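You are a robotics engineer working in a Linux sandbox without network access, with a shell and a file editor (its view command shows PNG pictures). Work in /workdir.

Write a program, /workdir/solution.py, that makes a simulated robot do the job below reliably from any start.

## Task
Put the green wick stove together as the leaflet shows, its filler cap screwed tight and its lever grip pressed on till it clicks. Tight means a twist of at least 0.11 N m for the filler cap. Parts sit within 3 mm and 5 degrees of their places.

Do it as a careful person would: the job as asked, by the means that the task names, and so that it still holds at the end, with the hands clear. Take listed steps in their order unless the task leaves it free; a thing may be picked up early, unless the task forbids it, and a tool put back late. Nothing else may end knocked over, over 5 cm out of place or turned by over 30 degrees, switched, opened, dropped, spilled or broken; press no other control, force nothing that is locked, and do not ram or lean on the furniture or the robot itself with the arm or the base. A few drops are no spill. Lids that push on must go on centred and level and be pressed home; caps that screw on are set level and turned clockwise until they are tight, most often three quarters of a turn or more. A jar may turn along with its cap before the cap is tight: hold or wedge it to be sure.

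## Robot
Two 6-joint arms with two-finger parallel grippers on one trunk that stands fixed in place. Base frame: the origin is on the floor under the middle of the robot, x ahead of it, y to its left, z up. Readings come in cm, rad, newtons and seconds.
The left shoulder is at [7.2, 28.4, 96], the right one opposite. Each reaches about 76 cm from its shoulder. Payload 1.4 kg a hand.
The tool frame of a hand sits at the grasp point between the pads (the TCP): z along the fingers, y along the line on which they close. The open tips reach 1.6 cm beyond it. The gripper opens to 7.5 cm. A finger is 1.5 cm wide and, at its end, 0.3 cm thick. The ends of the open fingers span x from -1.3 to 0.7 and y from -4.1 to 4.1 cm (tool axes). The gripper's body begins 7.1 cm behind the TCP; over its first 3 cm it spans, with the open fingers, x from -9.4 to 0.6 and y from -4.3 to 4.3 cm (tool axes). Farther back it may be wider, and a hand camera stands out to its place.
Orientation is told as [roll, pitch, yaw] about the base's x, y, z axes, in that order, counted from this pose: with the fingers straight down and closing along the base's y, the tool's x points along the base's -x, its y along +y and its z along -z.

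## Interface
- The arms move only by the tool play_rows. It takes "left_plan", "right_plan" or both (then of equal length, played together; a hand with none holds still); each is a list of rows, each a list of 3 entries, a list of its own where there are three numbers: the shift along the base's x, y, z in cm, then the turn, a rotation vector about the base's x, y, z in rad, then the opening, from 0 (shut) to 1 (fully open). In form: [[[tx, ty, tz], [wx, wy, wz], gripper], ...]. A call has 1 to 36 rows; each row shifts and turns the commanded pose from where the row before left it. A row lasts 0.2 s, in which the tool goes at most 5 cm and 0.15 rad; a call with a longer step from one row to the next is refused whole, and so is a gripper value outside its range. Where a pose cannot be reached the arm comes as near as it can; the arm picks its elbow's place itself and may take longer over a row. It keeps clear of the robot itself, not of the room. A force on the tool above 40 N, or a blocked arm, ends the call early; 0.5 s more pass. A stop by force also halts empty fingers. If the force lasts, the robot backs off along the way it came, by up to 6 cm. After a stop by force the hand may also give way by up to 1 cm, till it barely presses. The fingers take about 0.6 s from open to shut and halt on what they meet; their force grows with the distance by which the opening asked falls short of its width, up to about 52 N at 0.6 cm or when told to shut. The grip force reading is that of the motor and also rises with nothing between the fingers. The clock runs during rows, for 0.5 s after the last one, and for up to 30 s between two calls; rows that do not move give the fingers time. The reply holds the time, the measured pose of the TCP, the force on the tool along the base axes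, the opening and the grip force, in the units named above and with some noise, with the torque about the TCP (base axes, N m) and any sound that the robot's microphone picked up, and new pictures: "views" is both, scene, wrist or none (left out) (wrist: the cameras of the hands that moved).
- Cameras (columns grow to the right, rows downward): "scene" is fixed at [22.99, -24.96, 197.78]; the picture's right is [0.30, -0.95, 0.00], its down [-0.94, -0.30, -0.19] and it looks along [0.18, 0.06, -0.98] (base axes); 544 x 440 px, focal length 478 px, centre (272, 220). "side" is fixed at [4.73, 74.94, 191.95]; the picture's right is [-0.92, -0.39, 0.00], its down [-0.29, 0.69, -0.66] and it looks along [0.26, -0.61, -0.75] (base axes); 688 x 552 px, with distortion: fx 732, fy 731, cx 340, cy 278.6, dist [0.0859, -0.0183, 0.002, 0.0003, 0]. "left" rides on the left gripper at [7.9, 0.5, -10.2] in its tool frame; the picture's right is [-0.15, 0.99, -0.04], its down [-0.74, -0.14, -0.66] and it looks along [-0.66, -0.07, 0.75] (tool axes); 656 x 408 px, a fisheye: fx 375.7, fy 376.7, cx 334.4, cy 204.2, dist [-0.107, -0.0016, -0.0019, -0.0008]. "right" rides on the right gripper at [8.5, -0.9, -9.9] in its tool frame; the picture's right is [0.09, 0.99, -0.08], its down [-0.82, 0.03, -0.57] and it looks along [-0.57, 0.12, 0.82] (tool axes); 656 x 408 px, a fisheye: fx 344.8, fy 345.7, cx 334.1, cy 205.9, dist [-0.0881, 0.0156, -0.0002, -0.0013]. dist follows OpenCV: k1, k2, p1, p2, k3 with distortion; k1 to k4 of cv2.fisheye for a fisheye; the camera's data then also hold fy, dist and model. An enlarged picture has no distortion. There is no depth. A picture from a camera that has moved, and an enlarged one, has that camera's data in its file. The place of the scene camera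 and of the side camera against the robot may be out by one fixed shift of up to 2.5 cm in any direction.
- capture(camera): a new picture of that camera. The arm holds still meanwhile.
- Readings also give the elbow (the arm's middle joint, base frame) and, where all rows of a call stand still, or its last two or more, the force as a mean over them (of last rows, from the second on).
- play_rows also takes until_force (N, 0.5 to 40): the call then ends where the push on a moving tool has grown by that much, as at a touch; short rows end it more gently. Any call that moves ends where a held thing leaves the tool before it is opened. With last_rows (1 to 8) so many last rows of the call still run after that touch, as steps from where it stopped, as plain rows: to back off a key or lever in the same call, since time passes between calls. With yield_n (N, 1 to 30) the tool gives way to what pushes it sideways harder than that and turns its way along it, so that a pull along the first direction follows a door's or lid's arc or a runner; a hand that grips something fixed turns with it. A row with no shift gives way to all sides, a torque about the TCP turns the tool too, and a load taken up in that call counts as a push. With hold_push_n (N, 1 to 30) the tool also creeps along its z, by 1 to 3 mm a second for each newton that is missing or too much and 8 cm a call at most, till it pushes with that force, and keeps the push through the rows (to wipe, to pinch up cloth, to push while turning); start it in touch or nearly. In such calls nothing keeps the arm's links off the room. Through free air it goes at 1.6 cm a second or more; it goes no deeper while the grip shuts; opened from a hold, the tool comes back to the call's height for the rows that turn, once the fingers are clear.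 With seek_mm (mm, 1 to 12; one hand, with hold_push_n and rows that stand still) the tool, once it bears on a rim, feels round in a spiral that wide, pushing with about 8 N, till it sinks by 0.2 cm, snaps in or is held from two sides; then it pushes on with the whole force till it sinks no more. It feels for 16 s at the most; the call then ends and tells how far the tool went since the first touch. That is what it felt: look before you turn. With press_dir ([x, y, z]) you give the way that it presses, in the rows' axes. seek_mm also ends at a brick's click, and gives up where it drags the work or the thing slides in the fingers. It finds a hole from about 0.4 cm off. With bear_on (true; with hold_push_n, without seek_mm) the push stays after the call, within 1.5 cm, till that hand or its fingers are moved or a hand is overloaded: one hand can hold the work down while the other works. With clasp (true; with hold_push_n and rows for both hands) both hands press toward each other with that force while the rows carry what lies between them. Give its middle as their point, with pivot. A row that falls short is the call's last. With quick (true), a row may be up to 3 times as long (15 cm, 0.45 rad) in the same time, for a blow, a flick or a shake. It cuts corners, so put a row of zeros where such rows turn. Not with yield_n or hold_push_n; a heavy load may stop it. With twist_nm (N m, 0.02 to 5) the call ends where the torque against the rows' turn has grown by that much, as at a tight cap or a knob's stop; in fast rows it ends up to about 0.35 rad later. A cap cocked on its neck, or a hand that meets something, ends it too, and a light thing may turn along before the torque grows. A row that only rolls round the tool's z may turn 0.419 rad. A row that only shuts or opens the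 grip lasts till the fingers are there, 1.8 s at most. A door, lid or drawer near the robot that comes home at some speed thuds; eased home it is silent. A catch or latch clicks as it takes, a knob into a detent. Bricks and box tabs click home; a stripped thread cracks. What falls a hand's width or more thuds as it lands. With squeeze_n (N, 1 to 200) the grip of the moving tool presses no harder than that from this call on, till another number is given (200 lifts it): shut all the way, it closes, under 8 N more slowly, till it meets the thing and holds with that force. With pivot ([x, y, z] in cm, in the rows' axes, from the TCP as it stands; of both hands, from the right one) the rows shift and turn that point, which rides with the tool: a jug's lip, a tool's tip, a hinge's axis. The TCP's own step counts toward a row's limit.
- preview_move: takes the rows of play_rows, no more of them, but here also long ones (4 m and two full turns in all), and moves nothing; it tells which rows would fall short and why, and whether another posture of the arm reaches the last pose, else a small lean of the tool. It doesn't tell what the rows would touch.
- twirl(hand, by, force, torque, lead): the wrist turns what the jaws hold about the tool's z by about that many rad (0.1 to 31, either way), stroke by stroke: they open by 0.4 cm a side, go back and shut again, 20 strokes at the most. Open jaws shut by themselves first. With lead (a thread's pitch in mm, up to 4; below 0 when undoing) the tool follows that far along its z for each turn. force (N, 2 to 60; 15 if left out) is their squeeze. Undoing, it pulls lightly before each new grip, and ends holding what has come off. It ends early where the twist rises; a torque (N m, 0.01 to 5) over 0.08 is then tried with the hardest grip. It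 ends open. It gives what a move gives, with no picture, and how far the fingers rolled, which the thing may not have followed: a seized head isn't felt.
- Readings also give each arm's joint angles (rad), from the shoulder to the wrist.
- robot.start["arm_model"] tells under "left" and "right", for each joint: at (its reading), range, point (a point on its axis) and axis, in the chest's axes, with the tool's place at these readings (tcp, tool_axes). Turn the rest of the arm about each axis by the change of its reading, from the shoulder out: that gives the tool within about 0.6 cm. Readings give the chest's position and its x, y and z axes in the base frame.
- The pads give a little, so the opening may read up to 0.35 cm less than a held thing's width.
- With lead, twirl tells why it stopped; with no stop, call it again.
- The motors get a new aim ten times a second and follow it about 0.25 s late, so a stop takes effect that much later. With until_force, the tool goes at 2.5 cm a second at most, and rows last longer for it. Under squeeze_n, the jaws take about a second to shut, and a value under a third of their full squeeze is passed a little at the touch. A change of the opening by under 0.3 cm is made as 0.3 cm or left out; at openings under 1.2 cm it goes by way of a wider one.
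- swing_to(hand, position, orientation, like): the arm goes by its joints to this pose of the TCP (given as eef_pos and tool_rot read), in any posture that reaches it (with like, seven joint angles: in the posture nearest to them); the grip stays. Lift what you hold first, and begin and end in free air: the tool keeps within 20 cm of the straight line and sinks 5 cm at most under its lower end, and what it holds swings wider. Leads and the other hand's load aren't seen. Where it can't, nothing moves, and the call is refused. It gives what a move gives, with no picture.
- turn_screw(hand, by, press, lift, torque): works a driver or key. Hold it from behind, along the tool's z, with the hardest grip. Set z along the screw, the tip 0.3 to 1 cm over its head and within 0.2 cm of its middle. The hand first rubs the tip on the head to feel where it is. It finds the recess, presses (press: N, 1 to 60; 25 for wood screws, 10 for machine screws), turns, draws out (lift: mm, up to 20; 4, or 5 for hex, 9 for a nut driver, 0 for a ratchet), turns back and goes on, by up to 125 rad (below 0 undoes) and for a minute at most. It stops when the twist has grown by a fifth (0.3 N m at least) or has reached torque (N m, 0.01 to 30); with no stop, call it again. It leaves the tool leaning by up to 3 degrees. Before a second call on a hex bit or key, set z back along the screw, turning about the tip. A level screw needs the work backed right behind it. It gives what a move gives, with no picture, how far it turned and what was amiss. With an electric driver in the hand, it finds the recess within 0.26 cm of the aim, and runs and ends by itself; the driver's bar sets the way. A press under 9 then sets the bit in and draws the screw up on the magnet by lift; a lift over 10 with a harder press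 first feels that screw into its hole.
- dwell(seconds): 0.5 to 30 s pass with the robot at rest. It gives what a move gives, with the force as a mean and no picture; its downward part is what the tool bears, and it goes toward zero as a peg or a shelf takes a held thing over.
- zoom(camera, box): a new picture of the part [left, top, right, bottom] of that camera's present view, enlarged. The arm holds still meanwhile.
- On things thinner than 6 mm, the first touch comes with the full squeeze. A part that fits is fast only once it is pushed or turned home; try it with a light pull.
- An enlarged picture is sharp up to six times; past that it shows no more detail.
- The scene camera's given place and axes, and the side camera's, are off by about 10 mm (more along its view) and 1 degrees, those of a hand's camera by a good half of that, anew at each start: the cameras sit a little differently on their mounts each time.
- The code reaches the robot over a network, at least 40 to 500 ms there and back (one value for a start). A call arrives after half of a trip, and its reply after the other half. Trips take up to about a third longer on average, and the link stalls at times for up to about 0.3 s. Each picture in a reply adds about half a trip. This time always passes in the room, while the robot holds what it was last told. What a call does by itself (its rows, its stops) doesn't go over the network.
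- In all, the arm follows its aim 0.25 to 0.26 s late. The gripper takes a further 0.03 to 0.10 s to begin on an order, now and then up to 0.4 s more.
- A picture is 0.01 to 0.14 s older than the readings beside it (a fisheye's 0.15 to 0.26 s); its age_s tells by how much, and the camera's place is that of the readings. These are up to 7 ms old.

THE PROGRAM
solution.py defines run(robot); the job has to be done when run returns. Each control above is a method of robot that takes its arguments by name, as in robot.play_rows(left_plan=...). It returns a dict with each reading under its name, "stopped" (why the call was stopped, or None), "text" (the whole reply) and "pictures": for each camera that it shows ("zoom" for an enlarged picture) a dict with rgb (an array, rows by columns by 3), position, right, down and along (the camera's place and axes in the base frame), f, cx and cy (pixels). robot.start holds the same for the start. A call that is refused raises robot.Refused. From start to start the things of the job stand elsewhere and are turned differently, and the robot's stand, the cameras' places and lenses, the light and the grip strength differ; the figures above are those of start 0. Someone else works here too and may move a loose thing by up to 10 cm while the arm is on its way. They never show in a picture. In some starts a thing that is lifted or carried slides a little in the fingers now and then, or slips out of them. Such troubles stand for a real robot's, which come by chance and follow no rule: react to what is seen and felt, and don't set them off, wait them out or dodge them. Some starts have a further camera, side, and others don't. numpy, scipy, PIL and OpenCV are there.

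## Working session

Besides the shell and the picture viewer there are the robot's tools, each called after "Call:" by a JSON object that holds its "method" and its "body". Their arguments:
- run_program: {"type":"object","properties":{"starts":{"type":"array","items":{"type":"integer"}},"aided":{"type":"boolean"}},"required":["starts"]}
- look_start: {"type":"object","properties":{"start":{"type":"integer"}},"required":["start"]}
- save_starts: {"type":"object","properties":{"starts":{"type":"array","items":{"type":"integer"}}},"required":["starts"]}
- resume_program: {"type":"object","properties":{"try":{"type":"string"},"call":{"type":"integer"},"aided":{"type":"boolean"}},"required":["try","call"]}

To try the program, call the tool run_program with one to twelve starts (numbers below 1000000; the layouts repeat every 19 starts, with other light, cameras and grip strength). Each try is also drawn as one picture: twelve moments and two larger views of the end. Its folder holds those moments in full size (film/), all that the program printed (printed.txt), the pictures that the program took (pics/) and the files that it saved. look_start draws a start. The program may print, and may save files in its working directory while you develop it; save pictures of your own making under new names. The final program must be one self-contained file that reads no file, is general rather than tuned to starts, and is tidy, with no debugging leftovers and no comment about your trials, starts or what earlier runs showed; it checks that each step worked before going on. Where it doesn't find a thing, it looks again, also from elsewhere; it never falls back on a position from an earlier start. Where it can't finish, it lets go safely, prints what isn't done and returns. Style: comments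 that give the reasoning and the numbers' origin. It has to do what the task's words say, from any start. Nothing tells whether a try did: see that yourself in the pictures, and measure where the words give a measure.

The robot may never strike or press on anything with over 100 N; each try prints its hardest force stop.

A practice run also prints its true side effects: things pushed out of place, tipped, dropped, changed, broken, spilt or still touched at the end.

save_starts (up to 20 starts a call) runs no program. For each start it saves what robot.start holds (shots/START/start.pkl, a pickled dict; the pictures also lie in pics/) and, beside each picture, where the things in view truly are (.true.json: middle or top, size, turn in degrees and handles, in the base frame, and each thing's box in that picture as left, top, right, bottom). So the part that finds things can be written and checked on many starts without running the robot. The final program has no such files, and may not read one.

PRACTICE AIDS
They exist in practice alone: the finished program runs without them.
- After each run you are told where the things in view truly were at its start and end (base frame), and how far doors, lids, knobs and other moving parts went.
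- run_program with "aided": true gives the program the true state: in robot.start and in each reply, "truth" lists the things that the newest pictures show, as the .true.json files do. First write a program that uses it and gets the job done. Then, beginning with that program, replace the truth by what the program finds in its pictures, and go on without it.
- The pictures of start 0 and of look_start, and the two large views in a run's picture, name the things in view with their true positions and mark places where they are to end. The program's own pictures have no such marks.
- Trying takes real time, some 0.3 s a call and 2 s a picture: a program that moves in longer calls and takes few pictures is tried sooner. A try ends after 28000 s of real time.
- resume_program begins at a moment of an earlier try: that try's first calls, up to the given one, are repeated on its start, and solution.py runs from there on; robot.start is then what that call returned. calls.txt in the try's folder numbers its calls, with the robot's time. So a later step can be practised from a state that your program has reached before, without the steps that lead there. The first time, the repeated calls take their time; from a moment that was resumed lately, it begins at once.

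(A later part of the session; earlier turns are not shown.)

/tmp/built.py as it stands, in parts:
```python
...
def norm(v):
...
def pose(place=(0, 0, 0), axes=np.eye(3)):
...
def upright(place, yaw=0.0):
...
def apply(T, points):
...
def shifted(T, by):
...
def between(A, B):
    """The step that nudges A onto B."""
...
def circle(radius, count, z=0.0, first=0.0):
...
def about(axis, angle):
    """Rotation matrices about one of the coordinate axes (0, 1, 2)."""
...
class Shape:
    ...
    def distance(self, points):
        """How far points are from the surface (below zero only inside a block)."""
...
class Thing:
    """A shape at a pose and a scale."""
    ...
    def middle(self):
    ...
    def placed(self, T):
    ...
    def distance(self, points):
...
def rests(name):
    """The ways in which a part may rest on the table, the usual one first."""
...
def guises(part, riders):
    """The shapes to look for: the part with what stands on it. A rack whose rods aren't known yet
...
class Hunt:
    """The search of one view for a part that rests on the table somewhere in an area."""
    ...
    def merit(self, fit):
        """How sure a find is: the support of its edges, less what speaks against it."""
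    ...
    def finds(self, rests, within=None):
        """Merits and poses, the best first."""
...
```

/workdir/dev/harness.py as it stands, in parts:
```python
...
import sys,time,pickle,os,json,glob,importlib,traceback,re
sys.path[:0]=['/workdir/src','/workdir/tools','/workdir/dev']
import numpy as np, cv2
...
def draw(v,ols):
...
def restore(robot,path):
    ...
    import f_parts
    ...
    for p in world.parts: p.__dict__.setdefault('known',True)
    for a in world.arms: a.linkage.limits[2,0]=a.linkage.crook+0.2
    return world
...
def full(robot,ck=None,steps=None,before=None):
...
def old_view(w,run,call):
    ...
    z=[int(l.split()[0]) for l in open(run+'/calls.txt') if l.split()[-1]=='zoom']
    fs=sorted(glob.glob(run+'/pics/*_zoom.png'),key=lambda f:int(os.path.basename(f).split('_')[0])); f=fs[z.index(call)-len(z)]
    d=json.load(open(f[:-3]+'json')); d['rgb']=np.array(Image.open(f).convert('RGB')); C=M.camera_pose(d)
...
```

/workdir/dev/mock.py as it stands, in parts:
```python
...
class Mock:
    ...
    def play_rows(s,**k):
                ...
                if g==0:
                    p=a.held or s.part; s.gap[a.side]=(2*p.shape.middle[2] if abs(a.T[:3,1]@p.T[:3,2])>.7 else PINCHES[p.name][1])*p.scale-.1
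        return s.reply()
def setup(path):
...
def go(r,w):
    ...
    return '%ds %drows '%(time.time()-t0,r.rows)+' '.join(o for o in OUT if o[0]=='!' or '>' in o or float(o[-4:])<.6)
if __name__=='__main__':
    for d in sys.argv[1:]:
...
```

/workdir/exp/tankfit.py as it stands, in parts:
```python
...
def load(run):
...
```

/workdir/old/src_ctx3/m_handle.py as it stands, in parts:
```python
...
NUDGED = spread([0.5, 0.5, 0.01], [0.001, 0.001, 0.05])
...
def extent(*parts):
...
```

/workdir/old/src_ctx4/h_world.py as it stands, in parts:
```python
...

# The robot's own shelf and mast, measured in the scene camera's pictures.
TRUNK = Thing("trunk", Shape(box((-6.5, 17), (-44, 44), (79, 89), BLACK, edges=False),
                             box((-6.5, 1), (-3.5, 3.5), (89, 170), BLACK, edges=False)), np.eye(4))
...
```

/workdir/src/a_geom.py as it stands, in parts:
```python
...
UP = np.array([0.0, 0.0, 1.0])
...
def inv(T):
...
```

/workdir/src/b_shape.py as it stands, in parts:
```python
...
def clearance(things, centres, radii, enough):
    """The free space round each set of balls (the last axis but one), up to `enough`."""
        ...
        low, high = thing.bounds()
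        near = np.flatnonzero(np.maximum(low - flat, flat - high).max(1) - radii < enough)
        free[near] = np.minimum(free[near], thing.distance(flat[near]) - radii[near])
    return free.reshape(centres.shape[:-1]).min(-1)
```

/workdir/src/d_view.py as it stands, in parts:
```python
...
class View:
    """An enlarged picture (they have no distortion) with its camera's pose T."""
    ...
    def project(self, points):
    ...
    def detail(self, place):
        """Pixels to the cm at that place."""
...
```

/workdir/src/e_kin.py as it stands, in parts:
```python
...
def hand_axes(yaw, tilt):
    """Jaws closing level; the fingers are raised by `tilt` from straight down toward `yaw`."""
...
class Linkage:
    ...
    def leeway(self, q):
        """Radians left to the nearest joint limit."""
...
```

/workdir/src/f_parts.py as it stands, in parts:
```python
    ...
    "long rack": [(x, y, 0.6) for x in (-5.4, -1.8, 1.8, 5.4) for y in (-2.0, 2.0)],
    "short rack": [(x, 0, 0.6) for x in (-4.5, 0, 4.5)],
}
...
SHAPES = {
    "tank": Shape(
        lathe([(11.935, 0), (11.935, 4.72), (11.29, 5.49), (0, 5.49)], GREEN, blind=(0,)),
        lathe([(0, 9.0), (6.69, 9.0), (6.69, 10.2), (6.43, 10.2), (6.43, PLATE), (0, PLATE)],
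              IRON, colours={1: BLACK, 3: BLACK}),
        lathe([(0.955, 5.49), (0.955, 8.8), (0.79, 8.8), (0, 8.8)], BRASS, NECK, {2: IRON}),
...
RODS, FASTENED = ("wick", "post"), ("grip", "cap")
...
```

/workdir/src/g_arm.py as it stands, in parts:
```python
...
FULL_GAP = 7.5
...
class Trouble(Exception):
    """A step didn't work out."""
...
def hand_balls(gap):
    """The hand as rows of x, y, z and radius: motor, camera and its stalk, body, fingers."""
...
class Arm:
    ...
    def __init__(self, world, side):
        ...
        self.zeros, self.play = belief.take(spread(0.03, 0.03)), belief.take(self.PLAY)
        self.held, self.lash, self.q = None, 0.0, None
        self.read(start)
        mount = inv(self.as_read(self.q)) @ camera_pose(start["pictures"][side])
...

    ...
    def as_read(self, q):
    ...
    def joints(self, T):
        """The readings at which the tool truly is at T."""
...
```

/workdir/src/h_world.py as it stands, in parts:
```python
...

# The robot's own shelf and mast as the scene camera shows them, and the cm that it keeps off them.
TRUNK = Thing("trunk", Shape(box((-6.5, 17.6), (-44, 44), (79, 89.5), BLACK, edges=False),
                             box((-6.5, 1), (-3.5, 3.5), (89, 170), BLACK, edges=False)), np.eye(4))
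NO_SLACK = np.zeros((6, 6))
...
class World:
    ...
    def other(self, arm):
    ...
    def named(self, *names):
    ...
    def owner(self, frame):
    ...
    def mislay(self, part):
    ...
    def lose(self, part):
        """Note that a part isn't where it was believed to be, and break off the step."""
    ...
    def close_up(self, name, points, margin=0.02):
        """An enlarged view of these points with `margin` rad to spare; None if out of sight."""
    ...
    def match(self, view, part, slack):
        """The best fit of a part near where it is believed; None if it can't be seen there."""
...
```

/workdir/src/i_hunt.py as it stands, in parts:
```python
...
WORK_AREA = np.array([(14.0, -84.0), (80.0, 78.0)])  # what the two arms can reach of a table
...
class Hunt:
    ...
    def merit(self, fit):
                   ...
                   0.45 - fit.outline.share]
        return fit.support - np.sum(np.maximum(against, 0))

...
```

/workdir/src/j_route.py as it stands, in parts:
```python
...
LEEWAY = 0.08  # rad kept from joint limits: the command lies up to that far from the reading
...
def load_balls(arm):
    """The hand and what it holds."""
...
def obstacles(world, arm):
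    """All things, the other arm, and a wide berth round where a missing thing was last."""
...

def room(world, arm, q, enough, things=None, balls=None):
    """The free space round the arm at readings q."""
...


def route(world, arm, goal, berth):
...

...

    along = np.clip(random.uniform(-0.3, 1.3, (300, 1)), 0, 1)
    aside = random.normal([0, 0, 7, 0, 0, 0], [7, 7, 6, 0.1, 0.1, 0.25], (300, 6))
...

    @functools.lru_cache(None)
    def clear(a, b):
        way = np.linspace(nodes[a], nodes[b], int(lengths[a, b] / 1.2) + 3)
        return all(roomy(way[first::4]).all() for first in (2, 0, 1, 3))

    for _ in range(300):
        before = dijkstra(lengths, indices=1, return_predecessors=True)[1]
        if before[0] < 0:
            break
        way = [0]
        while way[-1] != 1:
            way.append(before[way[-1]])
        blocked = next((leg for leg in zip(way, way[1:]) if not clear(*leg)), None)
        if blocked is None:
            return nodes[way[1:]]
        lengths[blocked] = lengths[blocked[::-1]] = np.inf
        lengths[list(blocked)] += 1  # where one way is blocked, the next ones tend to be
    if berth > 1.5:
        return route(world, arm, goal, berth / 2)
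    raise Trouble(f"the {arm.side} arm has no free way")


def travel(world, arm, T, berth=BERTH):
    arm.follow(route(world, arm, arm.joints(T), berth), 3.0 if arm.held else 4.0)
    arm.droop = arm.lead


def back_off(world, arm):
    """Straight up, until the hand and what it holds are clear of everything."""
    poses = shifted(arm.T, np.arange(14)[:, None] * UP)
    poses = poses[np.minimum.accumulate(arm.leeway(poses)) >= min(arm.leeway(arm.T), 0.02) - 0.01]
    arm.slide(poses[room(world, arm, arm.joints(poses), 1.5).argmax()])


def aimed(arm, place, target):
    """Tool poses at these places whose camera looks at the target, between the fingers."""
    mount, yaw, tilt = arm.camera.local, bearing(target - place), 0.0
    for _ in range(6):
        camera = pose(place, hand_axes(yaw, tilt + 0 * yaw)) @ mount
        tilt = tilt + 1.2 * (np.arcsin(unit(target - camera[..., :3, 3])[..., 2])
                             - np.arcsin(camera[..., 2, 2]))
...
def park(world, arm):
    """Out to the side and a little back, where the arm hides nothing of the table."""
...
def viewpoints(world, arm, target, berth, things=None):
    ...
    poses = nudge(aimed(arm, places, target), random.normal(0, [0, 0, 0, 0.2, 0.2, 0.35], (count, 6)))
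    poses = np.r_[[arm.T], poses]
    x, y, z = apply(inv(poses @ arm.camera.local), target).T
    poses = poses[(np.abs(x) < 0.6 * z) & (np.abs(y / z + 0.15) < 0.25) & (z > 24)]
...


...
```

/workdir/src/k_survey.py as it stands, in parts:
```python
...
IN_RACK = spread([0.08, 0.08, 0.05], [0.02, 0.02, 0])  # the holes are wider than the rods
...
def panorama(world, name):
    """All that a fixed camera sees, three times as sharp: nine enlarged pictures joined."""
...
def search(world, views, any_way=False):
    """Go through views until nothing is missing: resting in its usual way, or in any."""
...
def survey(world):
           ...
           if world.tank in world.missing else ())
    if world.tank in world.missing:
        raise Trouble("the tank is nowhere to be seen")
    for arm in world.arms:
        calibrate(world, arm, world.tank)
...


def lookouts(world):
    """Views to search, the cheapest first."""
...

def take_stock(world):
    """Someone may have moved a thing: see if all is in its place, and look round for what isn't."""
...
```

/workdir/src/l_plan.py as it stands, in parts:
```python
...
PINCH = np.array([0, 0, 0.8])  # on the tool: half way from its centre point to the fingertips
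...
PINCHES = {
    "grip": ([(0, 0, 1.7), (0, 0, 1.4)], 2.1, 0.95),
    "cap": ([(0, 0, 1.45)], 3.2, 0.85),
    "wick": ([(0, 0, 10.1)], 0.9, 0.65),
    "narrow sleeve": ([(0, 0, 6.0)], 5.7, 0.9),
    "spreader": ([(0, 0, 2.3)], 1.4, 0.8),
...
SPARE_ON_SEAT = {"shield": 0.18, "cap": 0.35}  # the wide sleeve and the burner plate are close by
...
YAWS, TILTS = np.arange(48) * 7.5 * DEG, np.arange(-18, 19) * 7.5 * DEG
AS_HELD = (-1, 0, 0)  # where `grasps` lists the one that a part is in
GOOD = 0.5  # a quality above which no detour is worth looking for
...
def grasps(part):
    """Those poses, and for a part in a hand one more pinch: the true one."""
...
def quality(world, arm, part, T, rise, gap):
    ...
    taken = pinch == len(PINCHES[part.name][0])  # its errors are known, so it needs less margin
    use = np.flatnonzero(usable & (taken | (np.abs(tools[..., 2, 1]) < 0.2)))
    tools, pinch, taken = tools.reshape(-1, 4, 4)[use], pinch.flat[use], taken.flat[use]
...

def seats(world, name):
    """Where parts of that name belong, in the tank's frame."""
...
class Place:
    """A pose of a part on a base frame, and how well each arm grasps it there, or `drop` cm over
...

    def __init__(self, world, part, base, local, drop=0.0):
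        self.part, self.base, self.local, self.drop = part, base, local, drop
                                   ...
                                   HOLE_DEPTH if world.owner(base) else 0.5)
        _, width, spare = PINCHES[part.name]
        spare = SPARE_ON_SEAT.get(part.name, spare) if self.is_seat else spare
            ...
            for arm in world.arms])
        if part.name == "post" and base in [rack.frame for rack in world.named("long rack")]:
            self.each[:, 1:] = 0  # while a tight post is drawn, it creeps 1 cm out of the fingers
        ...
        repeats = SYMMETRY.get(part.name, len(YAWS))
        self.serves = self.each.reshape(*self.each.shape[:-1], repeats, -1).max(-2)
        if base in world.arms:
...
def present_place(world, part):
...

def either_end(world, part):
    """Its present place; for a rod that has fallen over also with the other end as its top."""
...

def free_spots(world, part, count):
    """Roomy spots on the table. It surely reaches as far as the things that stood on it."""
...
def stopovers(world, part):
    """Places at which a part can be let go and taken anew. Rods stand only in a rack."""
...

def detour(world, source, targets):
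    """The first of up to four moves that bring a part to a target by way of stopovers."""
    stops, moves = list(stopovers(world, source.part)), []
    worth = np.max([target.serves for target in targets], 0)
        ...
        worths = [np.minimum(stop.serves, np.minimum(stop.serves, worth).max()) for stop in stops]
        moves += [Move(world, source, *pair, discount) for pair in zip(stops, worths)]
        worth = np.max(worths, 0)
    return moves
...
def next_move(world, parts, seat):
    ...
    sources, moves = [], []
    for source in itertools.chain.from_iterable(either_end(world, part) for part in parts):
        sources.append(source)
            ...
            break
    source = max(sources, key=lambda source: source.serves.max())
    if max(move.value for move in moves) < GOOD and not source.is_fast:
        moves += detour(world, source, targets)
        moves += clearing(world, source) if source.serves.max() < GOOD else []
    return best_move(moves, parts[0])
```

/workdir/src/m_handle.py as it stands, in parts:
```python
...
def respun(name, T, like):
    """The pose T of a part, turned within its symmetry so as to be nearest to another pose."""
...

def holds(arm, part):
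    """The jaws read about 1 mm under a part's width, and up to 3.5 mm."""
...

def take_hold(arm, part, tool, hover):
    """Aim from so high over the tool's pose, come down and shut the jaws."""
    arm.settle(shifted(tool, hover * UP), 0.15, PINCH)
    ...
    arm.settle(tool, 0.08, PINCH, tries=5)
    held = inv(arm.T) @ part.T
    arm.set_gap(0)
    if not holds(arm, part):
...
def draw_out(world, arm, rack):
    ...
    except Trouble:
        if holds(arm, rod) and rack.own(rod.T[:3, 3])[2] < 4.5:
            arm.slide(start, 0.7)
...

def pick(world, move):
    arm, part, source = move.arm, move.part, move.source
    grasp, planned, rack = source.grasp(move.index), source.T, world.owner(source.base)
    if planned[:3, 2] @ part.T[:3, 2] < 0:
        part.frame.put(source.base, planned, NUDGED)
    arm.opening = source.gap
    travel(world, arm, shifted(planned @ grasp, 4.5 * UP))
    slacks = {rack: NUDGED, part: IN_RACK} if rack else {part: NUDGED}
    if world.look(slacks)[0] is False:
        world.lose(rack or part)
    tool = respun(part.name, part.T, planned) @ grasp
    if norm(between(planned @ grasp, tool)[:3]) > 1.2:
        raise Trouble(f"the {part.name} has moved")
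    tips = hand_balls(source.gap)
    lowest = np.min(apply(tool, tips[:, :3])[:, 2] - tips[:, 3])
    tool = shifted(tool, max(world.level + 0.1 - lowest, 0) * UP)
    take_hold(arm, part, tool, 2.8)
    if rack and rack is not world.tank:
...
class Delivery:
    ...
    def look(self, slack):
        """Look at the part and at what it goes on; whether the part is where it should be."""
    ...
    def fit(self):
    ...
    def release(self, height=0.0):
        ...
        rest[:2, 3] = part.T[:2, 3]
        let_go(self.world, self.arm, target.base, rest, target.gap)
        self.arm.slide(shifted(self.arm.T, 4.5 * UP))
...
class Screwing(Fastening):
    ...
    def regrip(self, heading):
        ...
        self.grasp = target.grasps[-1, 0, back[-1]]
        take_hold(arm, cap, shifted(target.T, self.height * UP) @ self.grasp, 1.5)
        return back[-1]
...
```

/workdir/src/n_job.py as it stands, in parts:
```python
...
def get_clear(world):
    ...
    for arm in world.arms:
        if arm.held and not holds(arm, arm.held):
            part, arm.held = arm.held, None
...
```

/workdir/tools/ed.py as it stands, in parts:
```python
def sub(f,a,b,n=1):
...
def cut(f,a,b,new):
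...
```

```bash
cd /workdir && cat > /tmp/e3.py <<'EOF'
import sys; sys.path.insert(0,'/workdir/tools')
from ed import *
f='src/j_route.py'
cut(f,'def room(','    along = np.clip','''def rooms(world, arm, q, enough, things, balls):
    """The free space between the arm at readings q and each of the things, and the table."""
    centres, radii = arm.balls(q, balls)
    return np.stack([clearance([thing], centres, radii, enough) for thing in things]
                    + [np.minimum(np.min(centres[..., 2] - radii, -1) - world.level, enough)], -1)


def room(world, arm, q, enough, things=None):
    return rooms(world, arm, q, enough, things or obstacles(world, arm), load_balls(arm)).min(-1)


def route(world, arm, goal, berth):
    """Readings to go through: the shortest way along a random road map, checked lazily."""
    things, balls, random = obstacles(world, arm), load_balls(arm), world.random
    ends = np.array([arm.q, goal])
    tight = rooms(world, arm, ends, berth, things, balls)

    def roomy(q):
        """Near the ends, and straight above them, the way may pass a thing as closely as they."""
        tips = (apply(arm.as_read(angles), (0, 0, 4)) * [1, 1, 0.15] for angles in (q, ends))
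        need = np.min(tight - 0.25 + 0.12 * cdist(*tips)[..., None], 1)
        return np.all(rooms(world, arm, q, berth, things, balls) >= np.minimum(need, berth), 1)

''')
sub(f,'''        way = np.linspace(nodes[a], nodes[b], int(lengths[a, b] / 1.2) + 3)
        return all(roomy(way[first::4]).all() for first in (2, 0, 1, 3))
''','''        way = np.linspace(nodes[a], nodes[b], int(lengths[a, b] / 0.7) + 3)
        return roomy(way[3::6]).all() and roomy(way).all()
''')
f='src/b_shape.py'
sub(f,'''        near = np.flatnonzero(np.maximum(low - flat, flat - high).max(1) - radii < enough)
''','''        near = np.arange(len(flat))
        for axis in (1, 0, 2):
            beyond = np.maximum(low[axis] - flat[near, axis], flat[near, axis] - high[axis])
            near = near[beyond - radii[near] < enough]
''')
f='src/l_plan.py'
sub(f,'(np.abs(tools[..., 2, 1]) < 0.2)','(np.abs(tools[..., 2, 1]) < 0.35)')
cut(f,'def either_end','def free_spots','''def postures(world, part):
    """Its present place. Of a rod that lies, the other end may be the top as well, and a short
    part that lies swivels into jaws that are somewhat askew."""
    yield present_place(world, part)
    if part.frame.parent is world.table and abs(part.T[2, 2]) < 0.5:
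        turns = [np.pi] if part.name in RODS else [0.35, -0.35] * (part.name in FASTENED)
        for turn in turns:
            T = upright(part.middle, turn) @ shifted(part.T, -part.middle)
            yield Place(world, part, world.table, inv(world.table.T) @ T, share=abs(np.cos(turn)) ** 4)


''')
sub(f,'either_end(world, part) for','postures(world, part) for')
sub(f,'local, drop=0.0):','local, drop=0.0, share=1.0):')
sub(f,'''        self.serves = self.each.reshape(''','''        self.serves = share * self.each.reshape(''')
sub(f,'''    source = max(sources, key=lambda source: source.serves.max())
    if max(move.value for move in moves) < GOOD and not source.is_fast:
        moves += detour(world, source, targets)
''','''    source = max(sources, key=lambda source: source.serves.max())
    if max(move.value for move in moves) < GOOD and not source.is_fast:
        moves += detour(world, [each for each in sources if each.part is source.part], targets)
''')
sub(f,'def detour(world, source, targets):','def detour(world, sources, targets):')
sub(f,'list(stopovers(world, source.part)), []','list(stopovers(world, sources[0].part)), []')
sub(f,'''*pair, discount) for pair in zip(stops, worths)]''','''*pair, discount)
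                  for pair in zip(stops, worths) for source in sources]''')
f='src/m_handle.py'
cut(f,'def pick(','    tips = hand_balls','''def pick(world, move):
    arm, part, source = move.arm, move.part, move.source
    grasp, before, rack = source.grasp(move.index), part.T, world.owner(source.base)
    planned, posture = source.T @ grasp, inv(part.T) @ source.T
    arm.opening = source.gap
    come_down(world, arm, shifted(planned, 4.5 * UP))
    slacks = {rack: NUDGED, part: IN_RACK} if rack else {part: NUDGED}
    if world.look(slacks)[0] is False:
        world.lose(rack or part)
    seen = respun(part.name, part.T, before) @ posture
    tool = seen @ grasp
    if norm(between(planned, tool)[:3]) > 1.2:
        raise Trouble(f"the {part.name} has moved")
''')
sub(f,'take_hold(arm, part, tool, 2.8)','take_hold(arm, part, seen, tool, 2.8)')
sub(f,'''def take_hold(arm, part, tool, hover):
    """Aim from so high over the tool's pose, come down and shut the jaws."""''','''def take_hold(arm, part, T, tool, hover):
    """Aim from so high over the tool's pose, come down and shut the jaws on the part at T."""''')
sub(f,'    held = inv(arm.T) @ part.T\n','    held = inv(arm.T) @ T\n')
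sub(f,'take_hold(arm, cap, shifted','take_hold(arm, cap, cap.T, shifted')
sub(f,'def pick(','''def come_down(world, arm, T):
    """Someone may move a thing while the arm is on its way. So it halts over the height of all
    loose things, as far as it reaches, and looks round before it goes down among them."""
    rises = np.arange(0, max(world.level + 13.5 - T[2, 3], 0) + 1)
    poses = shifted(T, rises[:, None] * UP)
    free = room(world, arm, arm.joints(poses), 1.0)
    fine = (arm.leeway(poses) > LEEWAY) & (free > free[0] - 0.25) | (rises == 0)
    travel(world, arm, poses[fine][-1])
    near = [part for part in world.on(world.table) if norm(part.middle - T[:3, 3]) < part.radius + 25]
    for part in displaced(world, near, [arm.side, *world.fixed]):
        world.lose(part)
    if rises[fine][-1] > 1:
        travel(world, arm, T)


def pick(''')
f='src/k_survey.py'
cut(f,'def take_stock','    if world.tank in world.missing:\n        raise Trouble("the tank is nowhere to be seen")\n','''def displaced(world, parts, cameras):
    """Those parts that aren't where they were: a glance at all, a close look at doubtful ones."""
    parts = [part for part in parts if part.name != "leaflet"]
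    views = [world.close_up(name, extent(*parts)) for name in cameras if parts]
    for part in parts:
        fits = (world.match(view, part, NO_SLACK) for view in filter(None, views))
        if any(fit and fit.support < 0.55 for fit in fits) and world.look({part: NUDGED}) == [False]:
            yield part


def take_stock(world):
    """Someone may have moved a thing: see if all is in its place, and look round for what isn't."""
    strays = list(displaced(world, world.on(world.table), ["scene"]))
    for part in strays:
        world.mislay(part)
    if strays or world.mishaps:
        search(world, lookouts(world), any_way=True)
''')
EOF
python /tmp/e3.py; (python dev/mock.py runs/029_start{50,59,46,49,52,54} runs/028_start45 > /tmp/m1.txt 2>&1 &  python dev/mock.py runs/029_start{55,56,57,58,67} runs/028_start5{1,3} > /tmp/m2.txt 2>&1; wait) ; cat /tmp/m1.txt /tmp/m2.txt | cut -c1-250
```

```text
50 28s 2218rows gri:r/0.13 shi:r/0.55 sta:r/0.48
59 40s 2496rows gri:r>/0.33 cap:r>/0.67 !cap: the left arm has no free way! cap:r>/0.67 spr:l>/0.70
46 29s 2150rows gri:r>/0.38 shi:r/0.56 sta:r/0.37
49 27s 2190rows shi:r/0.57 sta:r/0.40
52 30s 2037rows sta:r/0.55
54 33s 2239rows gri:l>/0.52 sta:l/0.59
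45 23s 2086rows sta:r/0.51
55 30s 2279rows cap:l>/0.66 shi:r/0.59 sta:r/0.39
56 24s 2111rows shi:r/0.57 sta:r/0.49
57 26s 2273rows gri:r/0.55 sta:r/0.49
58 25s 2238rows gri:r>/0.53 cap:r/0.53 shi:r/0.55 sta:r/0.58
67 30s 2381rows gri:r>/0.42 cap:l>/0.68
51 30s 2353rows gri:l>/0.46 sta:l/0.51
53 23s 2229rows gri:r>/0.52
```

```bash
cd /workdir && cat > /tmp/t6.py <<'EOF'
import sys; sys.path.insert(0,'/workdir/dev')
from mock import *
r,w=setup('runs/029_start50/ck_survey.pkl'); p=w.named('grip')[0]; T0=p.T; m0=p.middle
for s in postures(w,p):
    i=np.unravel_index(s.each.argmax(),s.each.shape); T=s.T@s.grasps[i[1:]]; b=hand_balls(s.gap); c=apply(T,b[:,:3])
    print('%.2f'%s.each.max(),i[:3],T[:3,2],'yz %.2f'%T[2,1],'lee %.2f'%w.arms[i[0]].leeway(T),'trunk %.2f'%(TRUNK.distance(c)-b[:,3]).min(),'tips %.2f'%(np.min(c[:,2]-b[:,3])-w.level))
w.parts=[p,w.tank]
for x in (19,20,21,22.5):
  for y in (-34,30,15):
    out=[]
    for yaw in range(0,360,30):
        p.frame.put(w.table,upright([x,y,m0[2]],(yaw-70)*DEG)@shifted(T0,-m0),NO_SLACK); out.append(max(s.serves.max() for s in postures(w,p)))
    print(x,y,' '.join('%3d'%(100*o) for o in out))
import j_route
route0=j_route.route
def route2(w,arm,goal,berth):
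    try: return route0(w,arm,goal,berth)
    except Trouble:
        print([f.name for f in traceback.extract_stack()][-6:])
        for q in (arm.q,goal):
            c,r=arm.balls(q,load_balls(arm)); print(arm.as_read(q)[:3,3],sorted((round(float(clearance([th],c,r,5.)),2),getattr(th,'name','balls')) for th in obstacles(w,arm))[:3],w.other(arm).T[:3,3])
        sys.exit()
j_route.route=route2
go(*setup('runs/029_start59/ck_survey.pkl'))
EOF
python /tmp/t6.py
```

```text
0.12 (np.int64(1), np.int64(0), np.int64(26)) [-0.34 -0.3  -0.89] yz 0.26 lee 0.60 trunk 0.56 tips -0.50
0.00 (np.int64(0), np.int64(0), np.int64(0)) [-0.01  0.62  0.79] yz 0.00 lee -1.86 trunk 2.79 tips -17.27
0.00 (np.int64(0), np.int64(0), np.int64(0)) [0.39 0.47 0.79] yz 0.00 lee -1.97 trunk 2.79 tips -17.27
19 -34   0   0   0   0   0   0   0   0   0   0   0   0
19 30   0   0   0   0   0   0   0   0   0   0   0   0
19 15   0   0   0   0   0   0   0   0   0   0   0   0
20 -34   0  33  39  17  25  15   0  16  26  17  36  33
20 30   0  33  39  17  25  15   0  16  26  17  36  33
20 15  10  33  39  16  25  15   0  15  25  17  35  32
21 -34  33  46  72  43  50  46  39  46  50  52  72  45
21 30  33  46  72  43  50  46  39  46  50  52  72  45
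21 15  34  46  71  43  49  46  39  45  50  51  70  44
22.5 -34  75  76 102  80  95  82  69  83  98  80 102  75
22.5 30  75  76 102  80  95  82  69  83  99  80 102  76
22.5 15  75  76 101  80  94  82  70  83  98  80 101  93
['carry', 'watch', 'travel', 'route2', 'route', 'route2']
[ 25.81  15.43 103.21] [(5.0, 'balls'), (5.0, 'cap'), (5.0, 'grip')] [ 57.34 -23.91  88.8 ]
[-18.72  -3.77  95.  ] [(4.78, 'trunk'), (5.0, 'balls'), (5.0, 'cap')] [ 57.34 -23.91  88.8 ]
```

```bash
cd /workdir && cat > solution.py <<'EOF'
import sys,os; sys.path.insert(0,'/workdir/dev')
from harness import *
from n_job import *
def run(robot):
    w=World(robot); arm=w.arms[1]; park(w,w.arms[0])
    travel(w,arm,pose([33,-30,98],hand_axes(0.,.2))); out=[]; rng=np.random.default_rng(1)
    while len(out)<260:
        R=about(1,-rng.uniform(-.1,.5))@hand_axes(rng.uniform(-2,2),rng.uniform(-.5,1.0))
        A=pose([33,rng.uniform(-45,-10),rng.choice([75.5,76.5,80,84])],R); B=shifted(A,np.array([-18.,0,0]))
        if min(arm.leeway(A),arm.leeway(shifted(A,np.array([-13.,0,0]))))<.1: continue
        s=between(arm.command,A); rows=[[(s[:3]/4).tolist(),(s[3:]/4).tolist(),.45]]*4+[[[-.6,0,0],[0,0,0],.45]]*30
        try: t=robot.preview_move(right_plan=rows)['text']
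        except robot.Refused as e: t='REF '+str(e)
        out.append((A,t))
    pickle.dump(out,open('probe.pkl','wb'))
EOF
```

```text
(no output)
```

Call:
{"method": "run_program", "body": {"starts": [50]}}

```text
start 50: the program ran to its end; ended at 27 s after 262 calls; force stops 0; side effects: none; picture: runs/030_start50/film.png
truly, at the start (base frame, cm): stove tank middle [47.4, -14.5, 79.1], turned -107.0 degrees; stove wick middle [23.5, -56.0, 80.1], turned 180.0 degrees; stove wick middle [27.2, -56.0, 80.1], turned -73.0 degrees; stove wick middle [27.2, -52.7, 80.1], turned 117.0 degrees; stove wick middle [27.2, -49.3, 80.1], turned 35.0 degrees; stove wick middle [24.2, 3.5, 80.1], turned 169.0 degrees; stove wick middle [23.5, -52.7, 80.1], turned -169.0 degrees; stove wick middle [24.3, -0.7, 80.1], turned -122.0 degrees; stove wick middle [24.3, -4.8, 80.1], turned 12.0 degrees; narrow burner sleeve middle [44.8, 31.8, 78.1], turned -50.0 degrees; wide burner sleeve middle [51.8, -41.6, 78.6], turned -129.0 degrees; heat shield middle [30.9, -39.1, 79.0], turned 172.0 degrees; flame spreader middle [33.5, -53.1, 75.8], turned -31.0 degrees; stove post middle [23.5, -49.4, 81.7], turned -165.0 degrees; stove post middle [23.5, -59.4, 81.7], turned 57.0 degrees; stove post middle [27.3, -59.3, 81.7], turned 171.0 degrees
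truly, at the end (base frame, cm): stove tank middle [47.4, -14.5, 79.1], turned -107.0 degrees; stove wick middle [23.5, -56.0, 80.1], turned 180.0 degrees; stove wick middle [27.2, -56.0, 80.1], turned -73.0 degrees; stove wick middle [27.2, -52.7, 80.1], turned 117.0 degrees; stove wick middle [27.2, -49.3, 80.1], turned 35.0 degrees; stove wick middle [24.2, 3.5, 80.1], turned 169.0 degrees; stove wick middle [23.5, -52.7, 80.1], turned -169.0 degrees; stove wick middle [24.3, -0.7, 80.1], turned -122.0 degrees; stove wick middle [24.3, -4.8, 80.1], turned 12.0 degrees; narrow burner sleeve middle [44.8, 31.8, 78.1], turned -50.0 degrees; wide burner sleeve middle [51.8, -41.6, 78.6], turned -129.0 degrees; heat shield middle [30.9, -39.1, 79.0], turned 172.0 degrees; flame spreader middle [33.5, -53.1, 75.8], turned -31.0 degrees; stove post middle [23.5, -49.4, 81.7], turned -165.0 degrees; stove post middle [23.5, -59.4, 81.7], turned 57.0 degrees; stove post middle [27.3, -59.3, 81.7], turned 171.0 degrees
```

```bash
cd /workdir && python -c "
import pickle
o=pickle.load(open('runs/030_start50/probe.pkl','rb'))
for A,t in o[:2]: print(t[:420].replace('\n','|'))"
```

```text
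right hand would fall short: row 19, 20, 21, 22, 23, 24, 25, 26, 27, 28, 29, 30, 31, 32, 33, 34 (row 19: the arm would meet the robot's body; short by 0.7 cm and 0.0 rad; no clear posture reaches the last pose from here)
right hand would fall short: row 21, 22, 23, 24, 25, 26, 27, 28, 29, 30, 31, 32, 33, 34 (row 21: the arm would meet the robot's body; short by 0.8 cm and 0.0 rad; no clear posture reaches the last pose from here)
```

```bash
cd /workdir && cat > /tmp/t7.py <<'EOF'
import sys; sys.path.insert(0,'/workdir/dev')
from harness import *
from n_job import *
o=pickle.load(open('runs/030_start50/probe.pkl','rb')); P=[]
for A,t in o:
    m=re.search(r"\(row (\d+): the arm would meet the robot's body; short by ([\d.]+) cm",t)
    if m and int(m[1])>5: P.append(shifted(A,np.array([-(int(m[1])-4)*.6+float(m[2]),0,0])))
P=np.array(P); b=hand_balls(3.4); c=apply(P,b[:,:3]); print(len(P))
best=[]
for x in (16,16.5,17,17.5,18):
 for z0 in range(76,89):
  for z1 in (88,88.5,89,89.5,90,91):
    if z1<=z0: continue
    e=np.stack([c[...,0]-x,np.abs(c[...,1])-44,np.maximum(c[...,2]-z1,z0-c[...,2])],-1); D=norm(np.maximum(e,0))+np.minimum(e.max(-1),0)-b[:,3]; d=D.min(1); best.append((np.mean(np.abs(d-np.median(d))),x,z0,z1,np.median(d),D))
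best.sort(key=lambda t:t[0])
for t in best[:5]: print(np.round(t[:5],2))
D=best[0][5]; k=D.argmin(1); d=D.min(1)
for name,sel in (('motor',k<3),('cam',(k>=3)&(k<9)),('body',(k>=9)&(k<25)),('fing',k>=25)):
    if sel.any(): print(name,sel.sum(),np.percentile(d[sel],[0,10,50,90,100]))
print(np.percentile(clearance([TRUNK],c,b[:,3],9.),[0,10,50,90,100]))
EOF
python /tmp/t7.py
```

```text
258
[ 1.   18.   87.   88.   -0.54]
[ 1.04 18.   86.   88.   -0.63]
[ 1.06 18.   88.   88.5  -0.6 ]
[ 1.06 18.   87.   88.5  -0.75]
[ 1.06 18.   85.   88.   -0.68]
motor 29 [-3.04 -2.25 -0.6   2.28  3.53]
cam 121 [-2.7  -2.24 -1.24  1.18  3.97]
body 51 [-1.92 -1.17 -0.04  0.66  2.05]
fing 57 [-1.34 -0.84 -0.47  0.86  3.74]
[-5.1  -3.59 -1.34  0.23  3.34]
```

```bash
cd /workdir && cat > /tmp/t7.py <<'EOF'
import sys; sys.path.insert(0,'/workdir/dev')
from harness import *
from n_job import *
o=pickle.load(open('runs/030_start50/probe.pkl','rb')); P=[];sh=[]
for A,t in o:
    m=re.search(r"\(row (\d+): the arm would meet the robot's body; short by ([\d.]+) cm",t)
    if m and int(m[1])>5: P.append(shifted(A,np.array([-(int(m[1])-4)*.6+float(m[2]),0,0]))); sh.append(float(m[2]))
P=np.array(P); b=hand_balls(3.4); c=apply(P,b[:,:3]); print(np.percentile(sh,[0,10,50,90,100]))
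im=np.full((600,1200,3),255,np.uint8)
for cc in c:
    for k,(p,r) in enumerate(zip(cc,b[:,3])):
        col=(0,0,255) if k<3 else (255,0,0) if k<9 else (0,160,0) if k<25 else (0,0,0)
        if p[0]-r<20 and -42<p[1]: cv2.circle(im,(int((p[0]-8)*20)+300*(0 if k<3 else 1 if k<9 else 2 if k<25 else 3),int((104-p[2])*20)),int(r*20),col,1)
for i in range(4):
    cv2.rectangle(im,(300*i,int((104-88.5)*20)),(300*i+int(8.5*20),int((104-79)*20)),(0,165,255),2)
cv2.imwrite('tmp/a.png',cv2.resize(im,None,fx=.7,fy=.7,interpolation=cv2.INTER_AREA))
EOF
python /tmp/t7.py
```

```text
[0.3 0.4 0.6 0.9 1. ]
```

View /workdir/tmp/a.png

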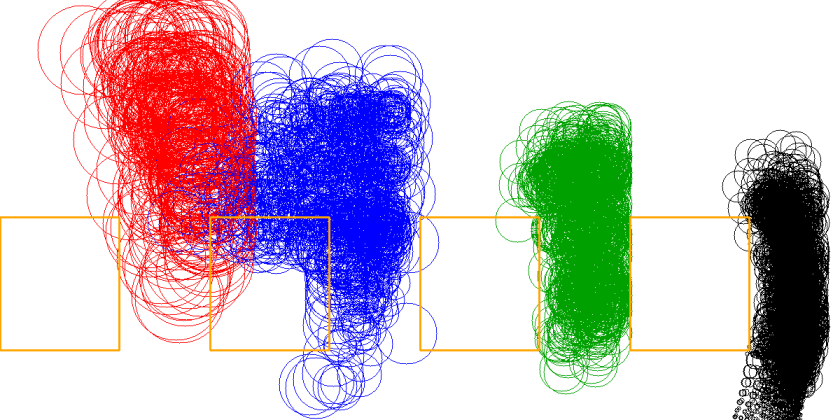

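```bash
cd /workdir && cat >> /tmp/t7.py <<'EOF'
e=np.stack([c[...,0]-16.5,np.abs(c[...,1])-43,np.maximum(c[...,2]-88.5,79-c[...,2])],-1); D=norm(np.maximum(e,0))+np.minimum(e.max(-1),0)-b[:,3]; D[:,3:9]=9; d=D.min(1)
az=np.degrees(np.arctan2(np.abs(P[:,0,1]),-P[:,0,0]))
for lo in range(60,180,15):
    s=(az>=lo)&(az<lo+15)&(P[:,2,3]<78)&(P[:,1,3]>-38)
    if s.any(): print(lo,s.sum(),np.percentile(d[s],[0,25,50,75,100]))
EOF
python /tmp/t7.py
```

```text
[0.3 0.4 0.6 0.9 1. ]
60 12 [-0.32  1.32  1.6   1.67  1.97]
75 3 [1.14 1.22 1.29 1.34 1.4 ]
90 11 [-1.17 -0.14  1.25  1.48  1.87]
105 5 [-1.43 -1.17 -0.02  1.34  1.49]
```

```bash
cd /workdir && cat > /tmp/e4.py <<'EOF'
import sys; sys.path.insert(0,'/workdir/tools')
from ed import *
f='src/h_world.py'
sub(f,'''# The robot's own shelf and mast as the scene camera shows them, and the cm that it keeps off them.
TRUNK = Thing("trunk", Shape(box((-6.5, 17.6), (-44, 44), (79, 89.5), BLACK''','''# The robot's own shelf and mast, measured in the scene camera's pictures.
TRUNK = Thing("trunk", Shape(box((-6.5, 16.8), (-44, 44), (79, 89), BLACK''')
f='src/j_route.py'
sub(f,'''    poses = np.r_[[arm.T], poses]
''','''    poses = np.r_[[arm.T], poses[places[:, 0] > 10]]  # what is behind the robot isn't known
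''')
f='src/l_plan.py'
sub(f,'(0, 0, 1.4)], 2.1, 0.95)','(0, 0, 1.4)], (2.1, 2.8), 0.65)')
cut(f,'@functools.lru_cache(None)\ndef pinch_poses','def seats(','''@functools.lru_cache(None)
def pinch_poses(name, scale):
    """Tool poses in a part's frame, by pinch, tilt and heading; which of them have the hand
    clear of the rest of the part; and the width of each pinch."""
    points, width, spare = PINCHES[name]
    ahead = pose(scale * np.array(points)[:, None, None], hand_axes(0.0, TILTS[:, None]))
    usable = np.ones((len(points), len(TILTS), len(YAWS)), bool)
    if name == "grip":  # its second pinch is from end to end, which there are but two ways of
        ahead[1, :2, 0, :3, :3] = about(0, np.array([-90, 90]) * DEG) @ FINGERS_DOWN
        usable[1, 2:] = False
    tools = upright((0, 0, 0), YAWS) @ ahead @ pose(-PINCH)
    balls, part = hand_balls(np.max(width) + 2 * spare), Thing(name, SHAPES[name], np.eye(4), scale)
    usable &= clearance([part], apply(tools, balls[:, :3]), balls[:, 3], 0.3) > 0.1
    return tools, usable, scale * np.broadcast_to(width, len(points))


def grasps(part):
    """Those, and for a part in a hand one more pinch: the true one."""
    tools, usable, widths = pinch_poses(part.name, round(part.scale * 200) / 200)
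    if isinstance(part.frame.parent, Arm):
        tools = np.r_[tools, 0 * tools[:1] + upright((0, 0, 0), YAWS) @ inv(part.frame.local)]
        usable, widths = np.r_[usable, np.zeros_like(usable[:1])], [*widths, part.frame.parent.width]
        usable[AS_HELD[:2]] = True
    return tools, usable, widths


def quality(world, arm, part, tools, rise, gap, taken):
    """How well each of these tool poses serves to grasp a part, with a straight way `rise` cm up
    from it: about 1 with ample joint leeway and room round the hand, 0 if it can't be done.
    A grasp that is taken already has known errors, so it needs less margin."""
    balls, result = hand_balls(gap), np.zeros(len(tools))
    centres, radii = balls[:, :3], balls[:, 3]
    leeway = np.minimum(arm.leeway(tools), arm.leeway(shifted(tools, rise * UP))) + 0.04 * taken
    heights = tools[:, 2, :3] @ centres.T + tools[:, 2, 3:] - radii - world.level
    # A pinch may be up to 0.6 cm shallower, so as to keep the tips off the table.
    body, tips = heights[:, centres[:, 2] < -3].min(1), heights.min(1) + 0.6
    keep = (leeway > LEEWAY) & (body > 0.8 - 0.4 * taken) & (tips > 0)
    if not keep.any():
        return result
    tools = tools[keep]
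    rising = apply(tools, centres) + np.multiply.outer([0, 2, 4.5], UP)[:, None, None]
    read = apply(arm.as_read(arm.joints(tools)), centres)  # by this the robot keeps off itself
    free = np.minimum(clearance(world.things(part), rising, radii, 1.0).min(0) + 0.25 * taken,
                      clearance([TRUNK], read, radii, 1.0) + 0.3)
    scores = np.clip([leeway[keep] / 0.3, free / 0.5, body[keep] / 2], 0, 2)
    # Among those that serve, an upright hand with level jaws is the best.
    awkward = 0.1 * np.arccos(np.clip(-tools[:, 2, 2], -1, 1)) + np.abs(tools[:, 2, 1]).clip(0, 0.2)
    result[keep] = ((free > 0.05) * np.minimum(scores.min(0), tips[keep] / 0.6).clip(0, 1)
                    * (0.8 + 0.05 * scores.sum(0) - awkward))
    return result


''')
cut(f,'        _, width, spare = PINCHES[part.name]','        if part.name == "post" and base in','''        points, _, spare = PINCHES[part.name]
        spare = SPARE_ON_SEAT.get(part.name, spare) if self.is_seat else spare
        self.grasps, usable, widths = grasps(part)
        self.gaps = [round(min(width + 2 * spare, FULL_GAP), 1) for width in widths]
        self.free = self.each = np.zeros((2, *usable.shape))
        for side, pinch in np.ndindex(2, len(widths)):
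            tools, taken = shifted(self.T, drop * UP) @ self.grasps[pinch], pinch == len(points)
            use = usable[pinch] & (np.abs(tools[..., 2, 1]) < 0.35 + 0.3 * taken)
            self.each[side, pinch][use] = (1 - 0.04 * pinch) * quality(
                world, world.arms[side], part, tools[use], self.depth - drop + 2.5,
                self.gaps[pinch], taken)
''')
f='src/g_arm.py'
sub(f,'''        self.held, self.lash, self.q = None, 0.0, None
''','''        self.held, self.width = None, 0.0  # the part in the jaws, and how wide it is there
        self.lash, self.q = 0.0, None
''')
f='src/m_handle.py'
cut(f,'def holds(','def take_hold','''def holds(arm):
    """The jaws read about 1 mm under a part's width, and up to 3.5 mm."""
    return arm.gap > 0.12 and abs(arm.gap + 0.1 - arm.width) < 0.4


''')
sub(f,'holds(arm, part)','holds(arm)',0); sub(f,'holds(arm, rod)','holds(arm)')
sub(f,'''    arm.opening = source.gap
''','''    arm.opening, arm.width = source.gaps[move.index[1]], grasps(part)[2][move.index[1]]
''')
sub(f,'hand_balls(source.gap)','hand_balls(arm.opening)'); sub(f,'target.gap)','target.gaps[-1])',0)
sub('src/n_job.py','holds(arm, arm.held)','holds(arm)')
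sub('dev/mock.py',"p=a.held or s.part; s.gap[a.side]=(2*p.shape.middle[2] if abs(a.T[:3,1]@p.T[:3,2])>.7 else PINCHES[p.name][1])*p.scale-.1","s.gap[a.side]=a.width-.1")
sub('dev/harness.py',"a.linkage.limits[2,0]=","a.__dict__.setdefault('width',a.gap+.1); a.linkage.limits[2,0]=")
EOF
python /tmp/e4.py; sed -i 's/hand_balls(s.gap)/hand_balls(s.gaps[i[1]])/; s/for y in (-34,30,15)/for y in (-34,30)/; s/(19,20,21,22.5)/(19,20,21)/' /tmp/t6.py; python /tmp/t6.py
cat > dev/t_hunt.py <<'EOF'
"""merit components of the true poses and best false ones, from the first panorama of runs"""
from harness import *
from n_job import *
from PIL import Image
class R: pass
def pano(w,run,name='scene',first=0):
    fs=sorted(glob.glob(run+'/pics/*_zoom.png'),key=lambda f:int(os.path.basename(f).split('_')[0]))[first:first+9]; it=iter(fs)
    def zoom(n,win): f=next(it); return View(n,dict(json.load(open(f[:-3]+'json')),rgb=np.array(Image.open(f).convert('RGB'))),w.cameras[n].T)
    w.zoom=zoom; return panorama(w,name)
if __name__=='__main__':
  for run in sys.argv[2:]:
    if not os.path.exists(run+'/ck_survey.pkl'): continue
    w=restore(R(),run+'/ck_survey.pkl'); v=pano(w,run); allp=list(w.parts); out=[]
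    for name in sys.argv[1].split(','):
        p=[q for q in allp if q.name==name][0]; T0=p.T; m0=p.middle; w.parts=[q for q in allp[:allp.index(p)] if q.name not in RODS]; p.known=False; F=[]
        for p.shape in guises(p,[]): F+=Hunt(w,v,p,WORK_AREA).finds(rests(name)[:1])
        p.shape=SHAPES[name]; p.frame.put(w.table,T0,NO_SLACK)
        near=[norm(p.placed(T).middle-m0)<2 for m,T in F]
        out.append('%s %.2f/%.2f'%(name[:5],max([0]+[f[0] for f,n in zip(F,near) if n]),max([0]+[f[0] for f,n in zip(F,near) if not n])))
    print(run[-2:],*out,flush=True)
EOF
cat > /tmp/t8.py <<'EOF'
import sys; sys.path.insert(0,'/workdir/dev')
from t_hunt import *
import inspect as I,textwrap,i_hunt
from mont import mont
src=textwrap.dedent(I.getsource(Hunt.merit)).replace("    return fit.support -","    print('%.2f'%fit.support,np.array(against),'off',off)\n    return fit.support -"); exec(src,i_hunt.__dict__); ims=[]
for s,name in ((59,'tank'),(58,'shield'),(46,'shield'),(58,'short rack'),(67,'short rack'),(58,'long rack')):
    run=f'runs/029_start{s}'; w=restore(R(),run+'/ck_survey.pkl'); v=pano(w,run); p=w.named(name)[0]; w.parts=[q for q in w.parts if q.name not in RODS]; p.known=False; fs=[]
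    for p.shape in guises(p,[]): print(s,name,end=' '); f=w.match(v,p,NUDGED); i_hunt.merit(Hunt(w,v,p,WORK_AREA),f); fs.append(f)
    f=max(fs,key=lambda f:f.support); c=v.project(p.middle).astype(int); h=int(p.radius*1.25*v.detail(p.middle)); ims.append(cv2.resize(draw(v,[f.outline])[max(c[1]-h,0):c[1]+h,max(c[0]-h,0):c[0]+h],(300,300)))
mont(ims,'tmp/a.png',3,1.)
EOF
python /tmp/t8.py
```

```text
0.69 (np.int64(1), np.int64(0), np.int64(25)) [-0.17 -0.48 -0.86] yz 0.00 lee 0.52 trunk 0.38 tips -0.01
0.08 (np.int64(1), np.int64(0), np.int64(29)) [-0.26 -0.02 -0.97] yz 0.26 lee 0.43 trunk 0.38 tips -0.29
0.12 (np.int64(1), np.int64(0), np.int64(25)) [-0.32 -0.39 -0.86] yz 0.00 lee 0.67 trunk 0.07 tips -0.01
19 -34   0  34  44  25  14  10   0  12  14  25  44  34
19 30   0  34  44  25  14  10   0  12  14  25  44  34
20 -34  34  46  57  50  54  44  34  44  54  56  57  46
20 30  34  46  57  51  54  44  34  44  54  56  57  46
21 -34  72  74  76  77  84  63  46  63  84  78  76  73
21 30  72  74  76  77  84  63  46  63  84  78  76  74
59 tank 0.92 [ 0.03  0.   -0.09 -0.42 -0.32] off [0.77 0.22 0.36]
58 shield 0.91 [-0.11  0.19 -0.08 -0.32 -0.39] off [0.98 0.84 0.68]
46 shield 0.94 [-0.04  0.18 -0.06 -0.26 -0.39] off [1.03 0.74 0.66]
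58 short rack 0.58 [-0.26 -0.1  -0.09 -0.38 -0.4 ] off [0.22 0.23 0.28]
58 short rack 0.60 [-0.26 -0.1  -0.09 -0.38 -0.41] off [0.22 0.25 0.29]
67 short rack 0.72 [-0.07 -0.21 -0.09 -0.35 -0.34] off [-0.06 -0.08  0.22]
67 short rack 0.84 [-0.08 -0.21 -0.09 -0.35 -0.36] off [-0.06 -0.09  0.22]
58 long rack 0.71 [-0.26 -0.1  -0.1  -0.37 -0.41] off [0.22 0.24 0.3 ]
58 long rack 0.49 [-0.24 -0.12 -0.09 -0.38 -0.44] off [0.17 0.21 0.28]
```

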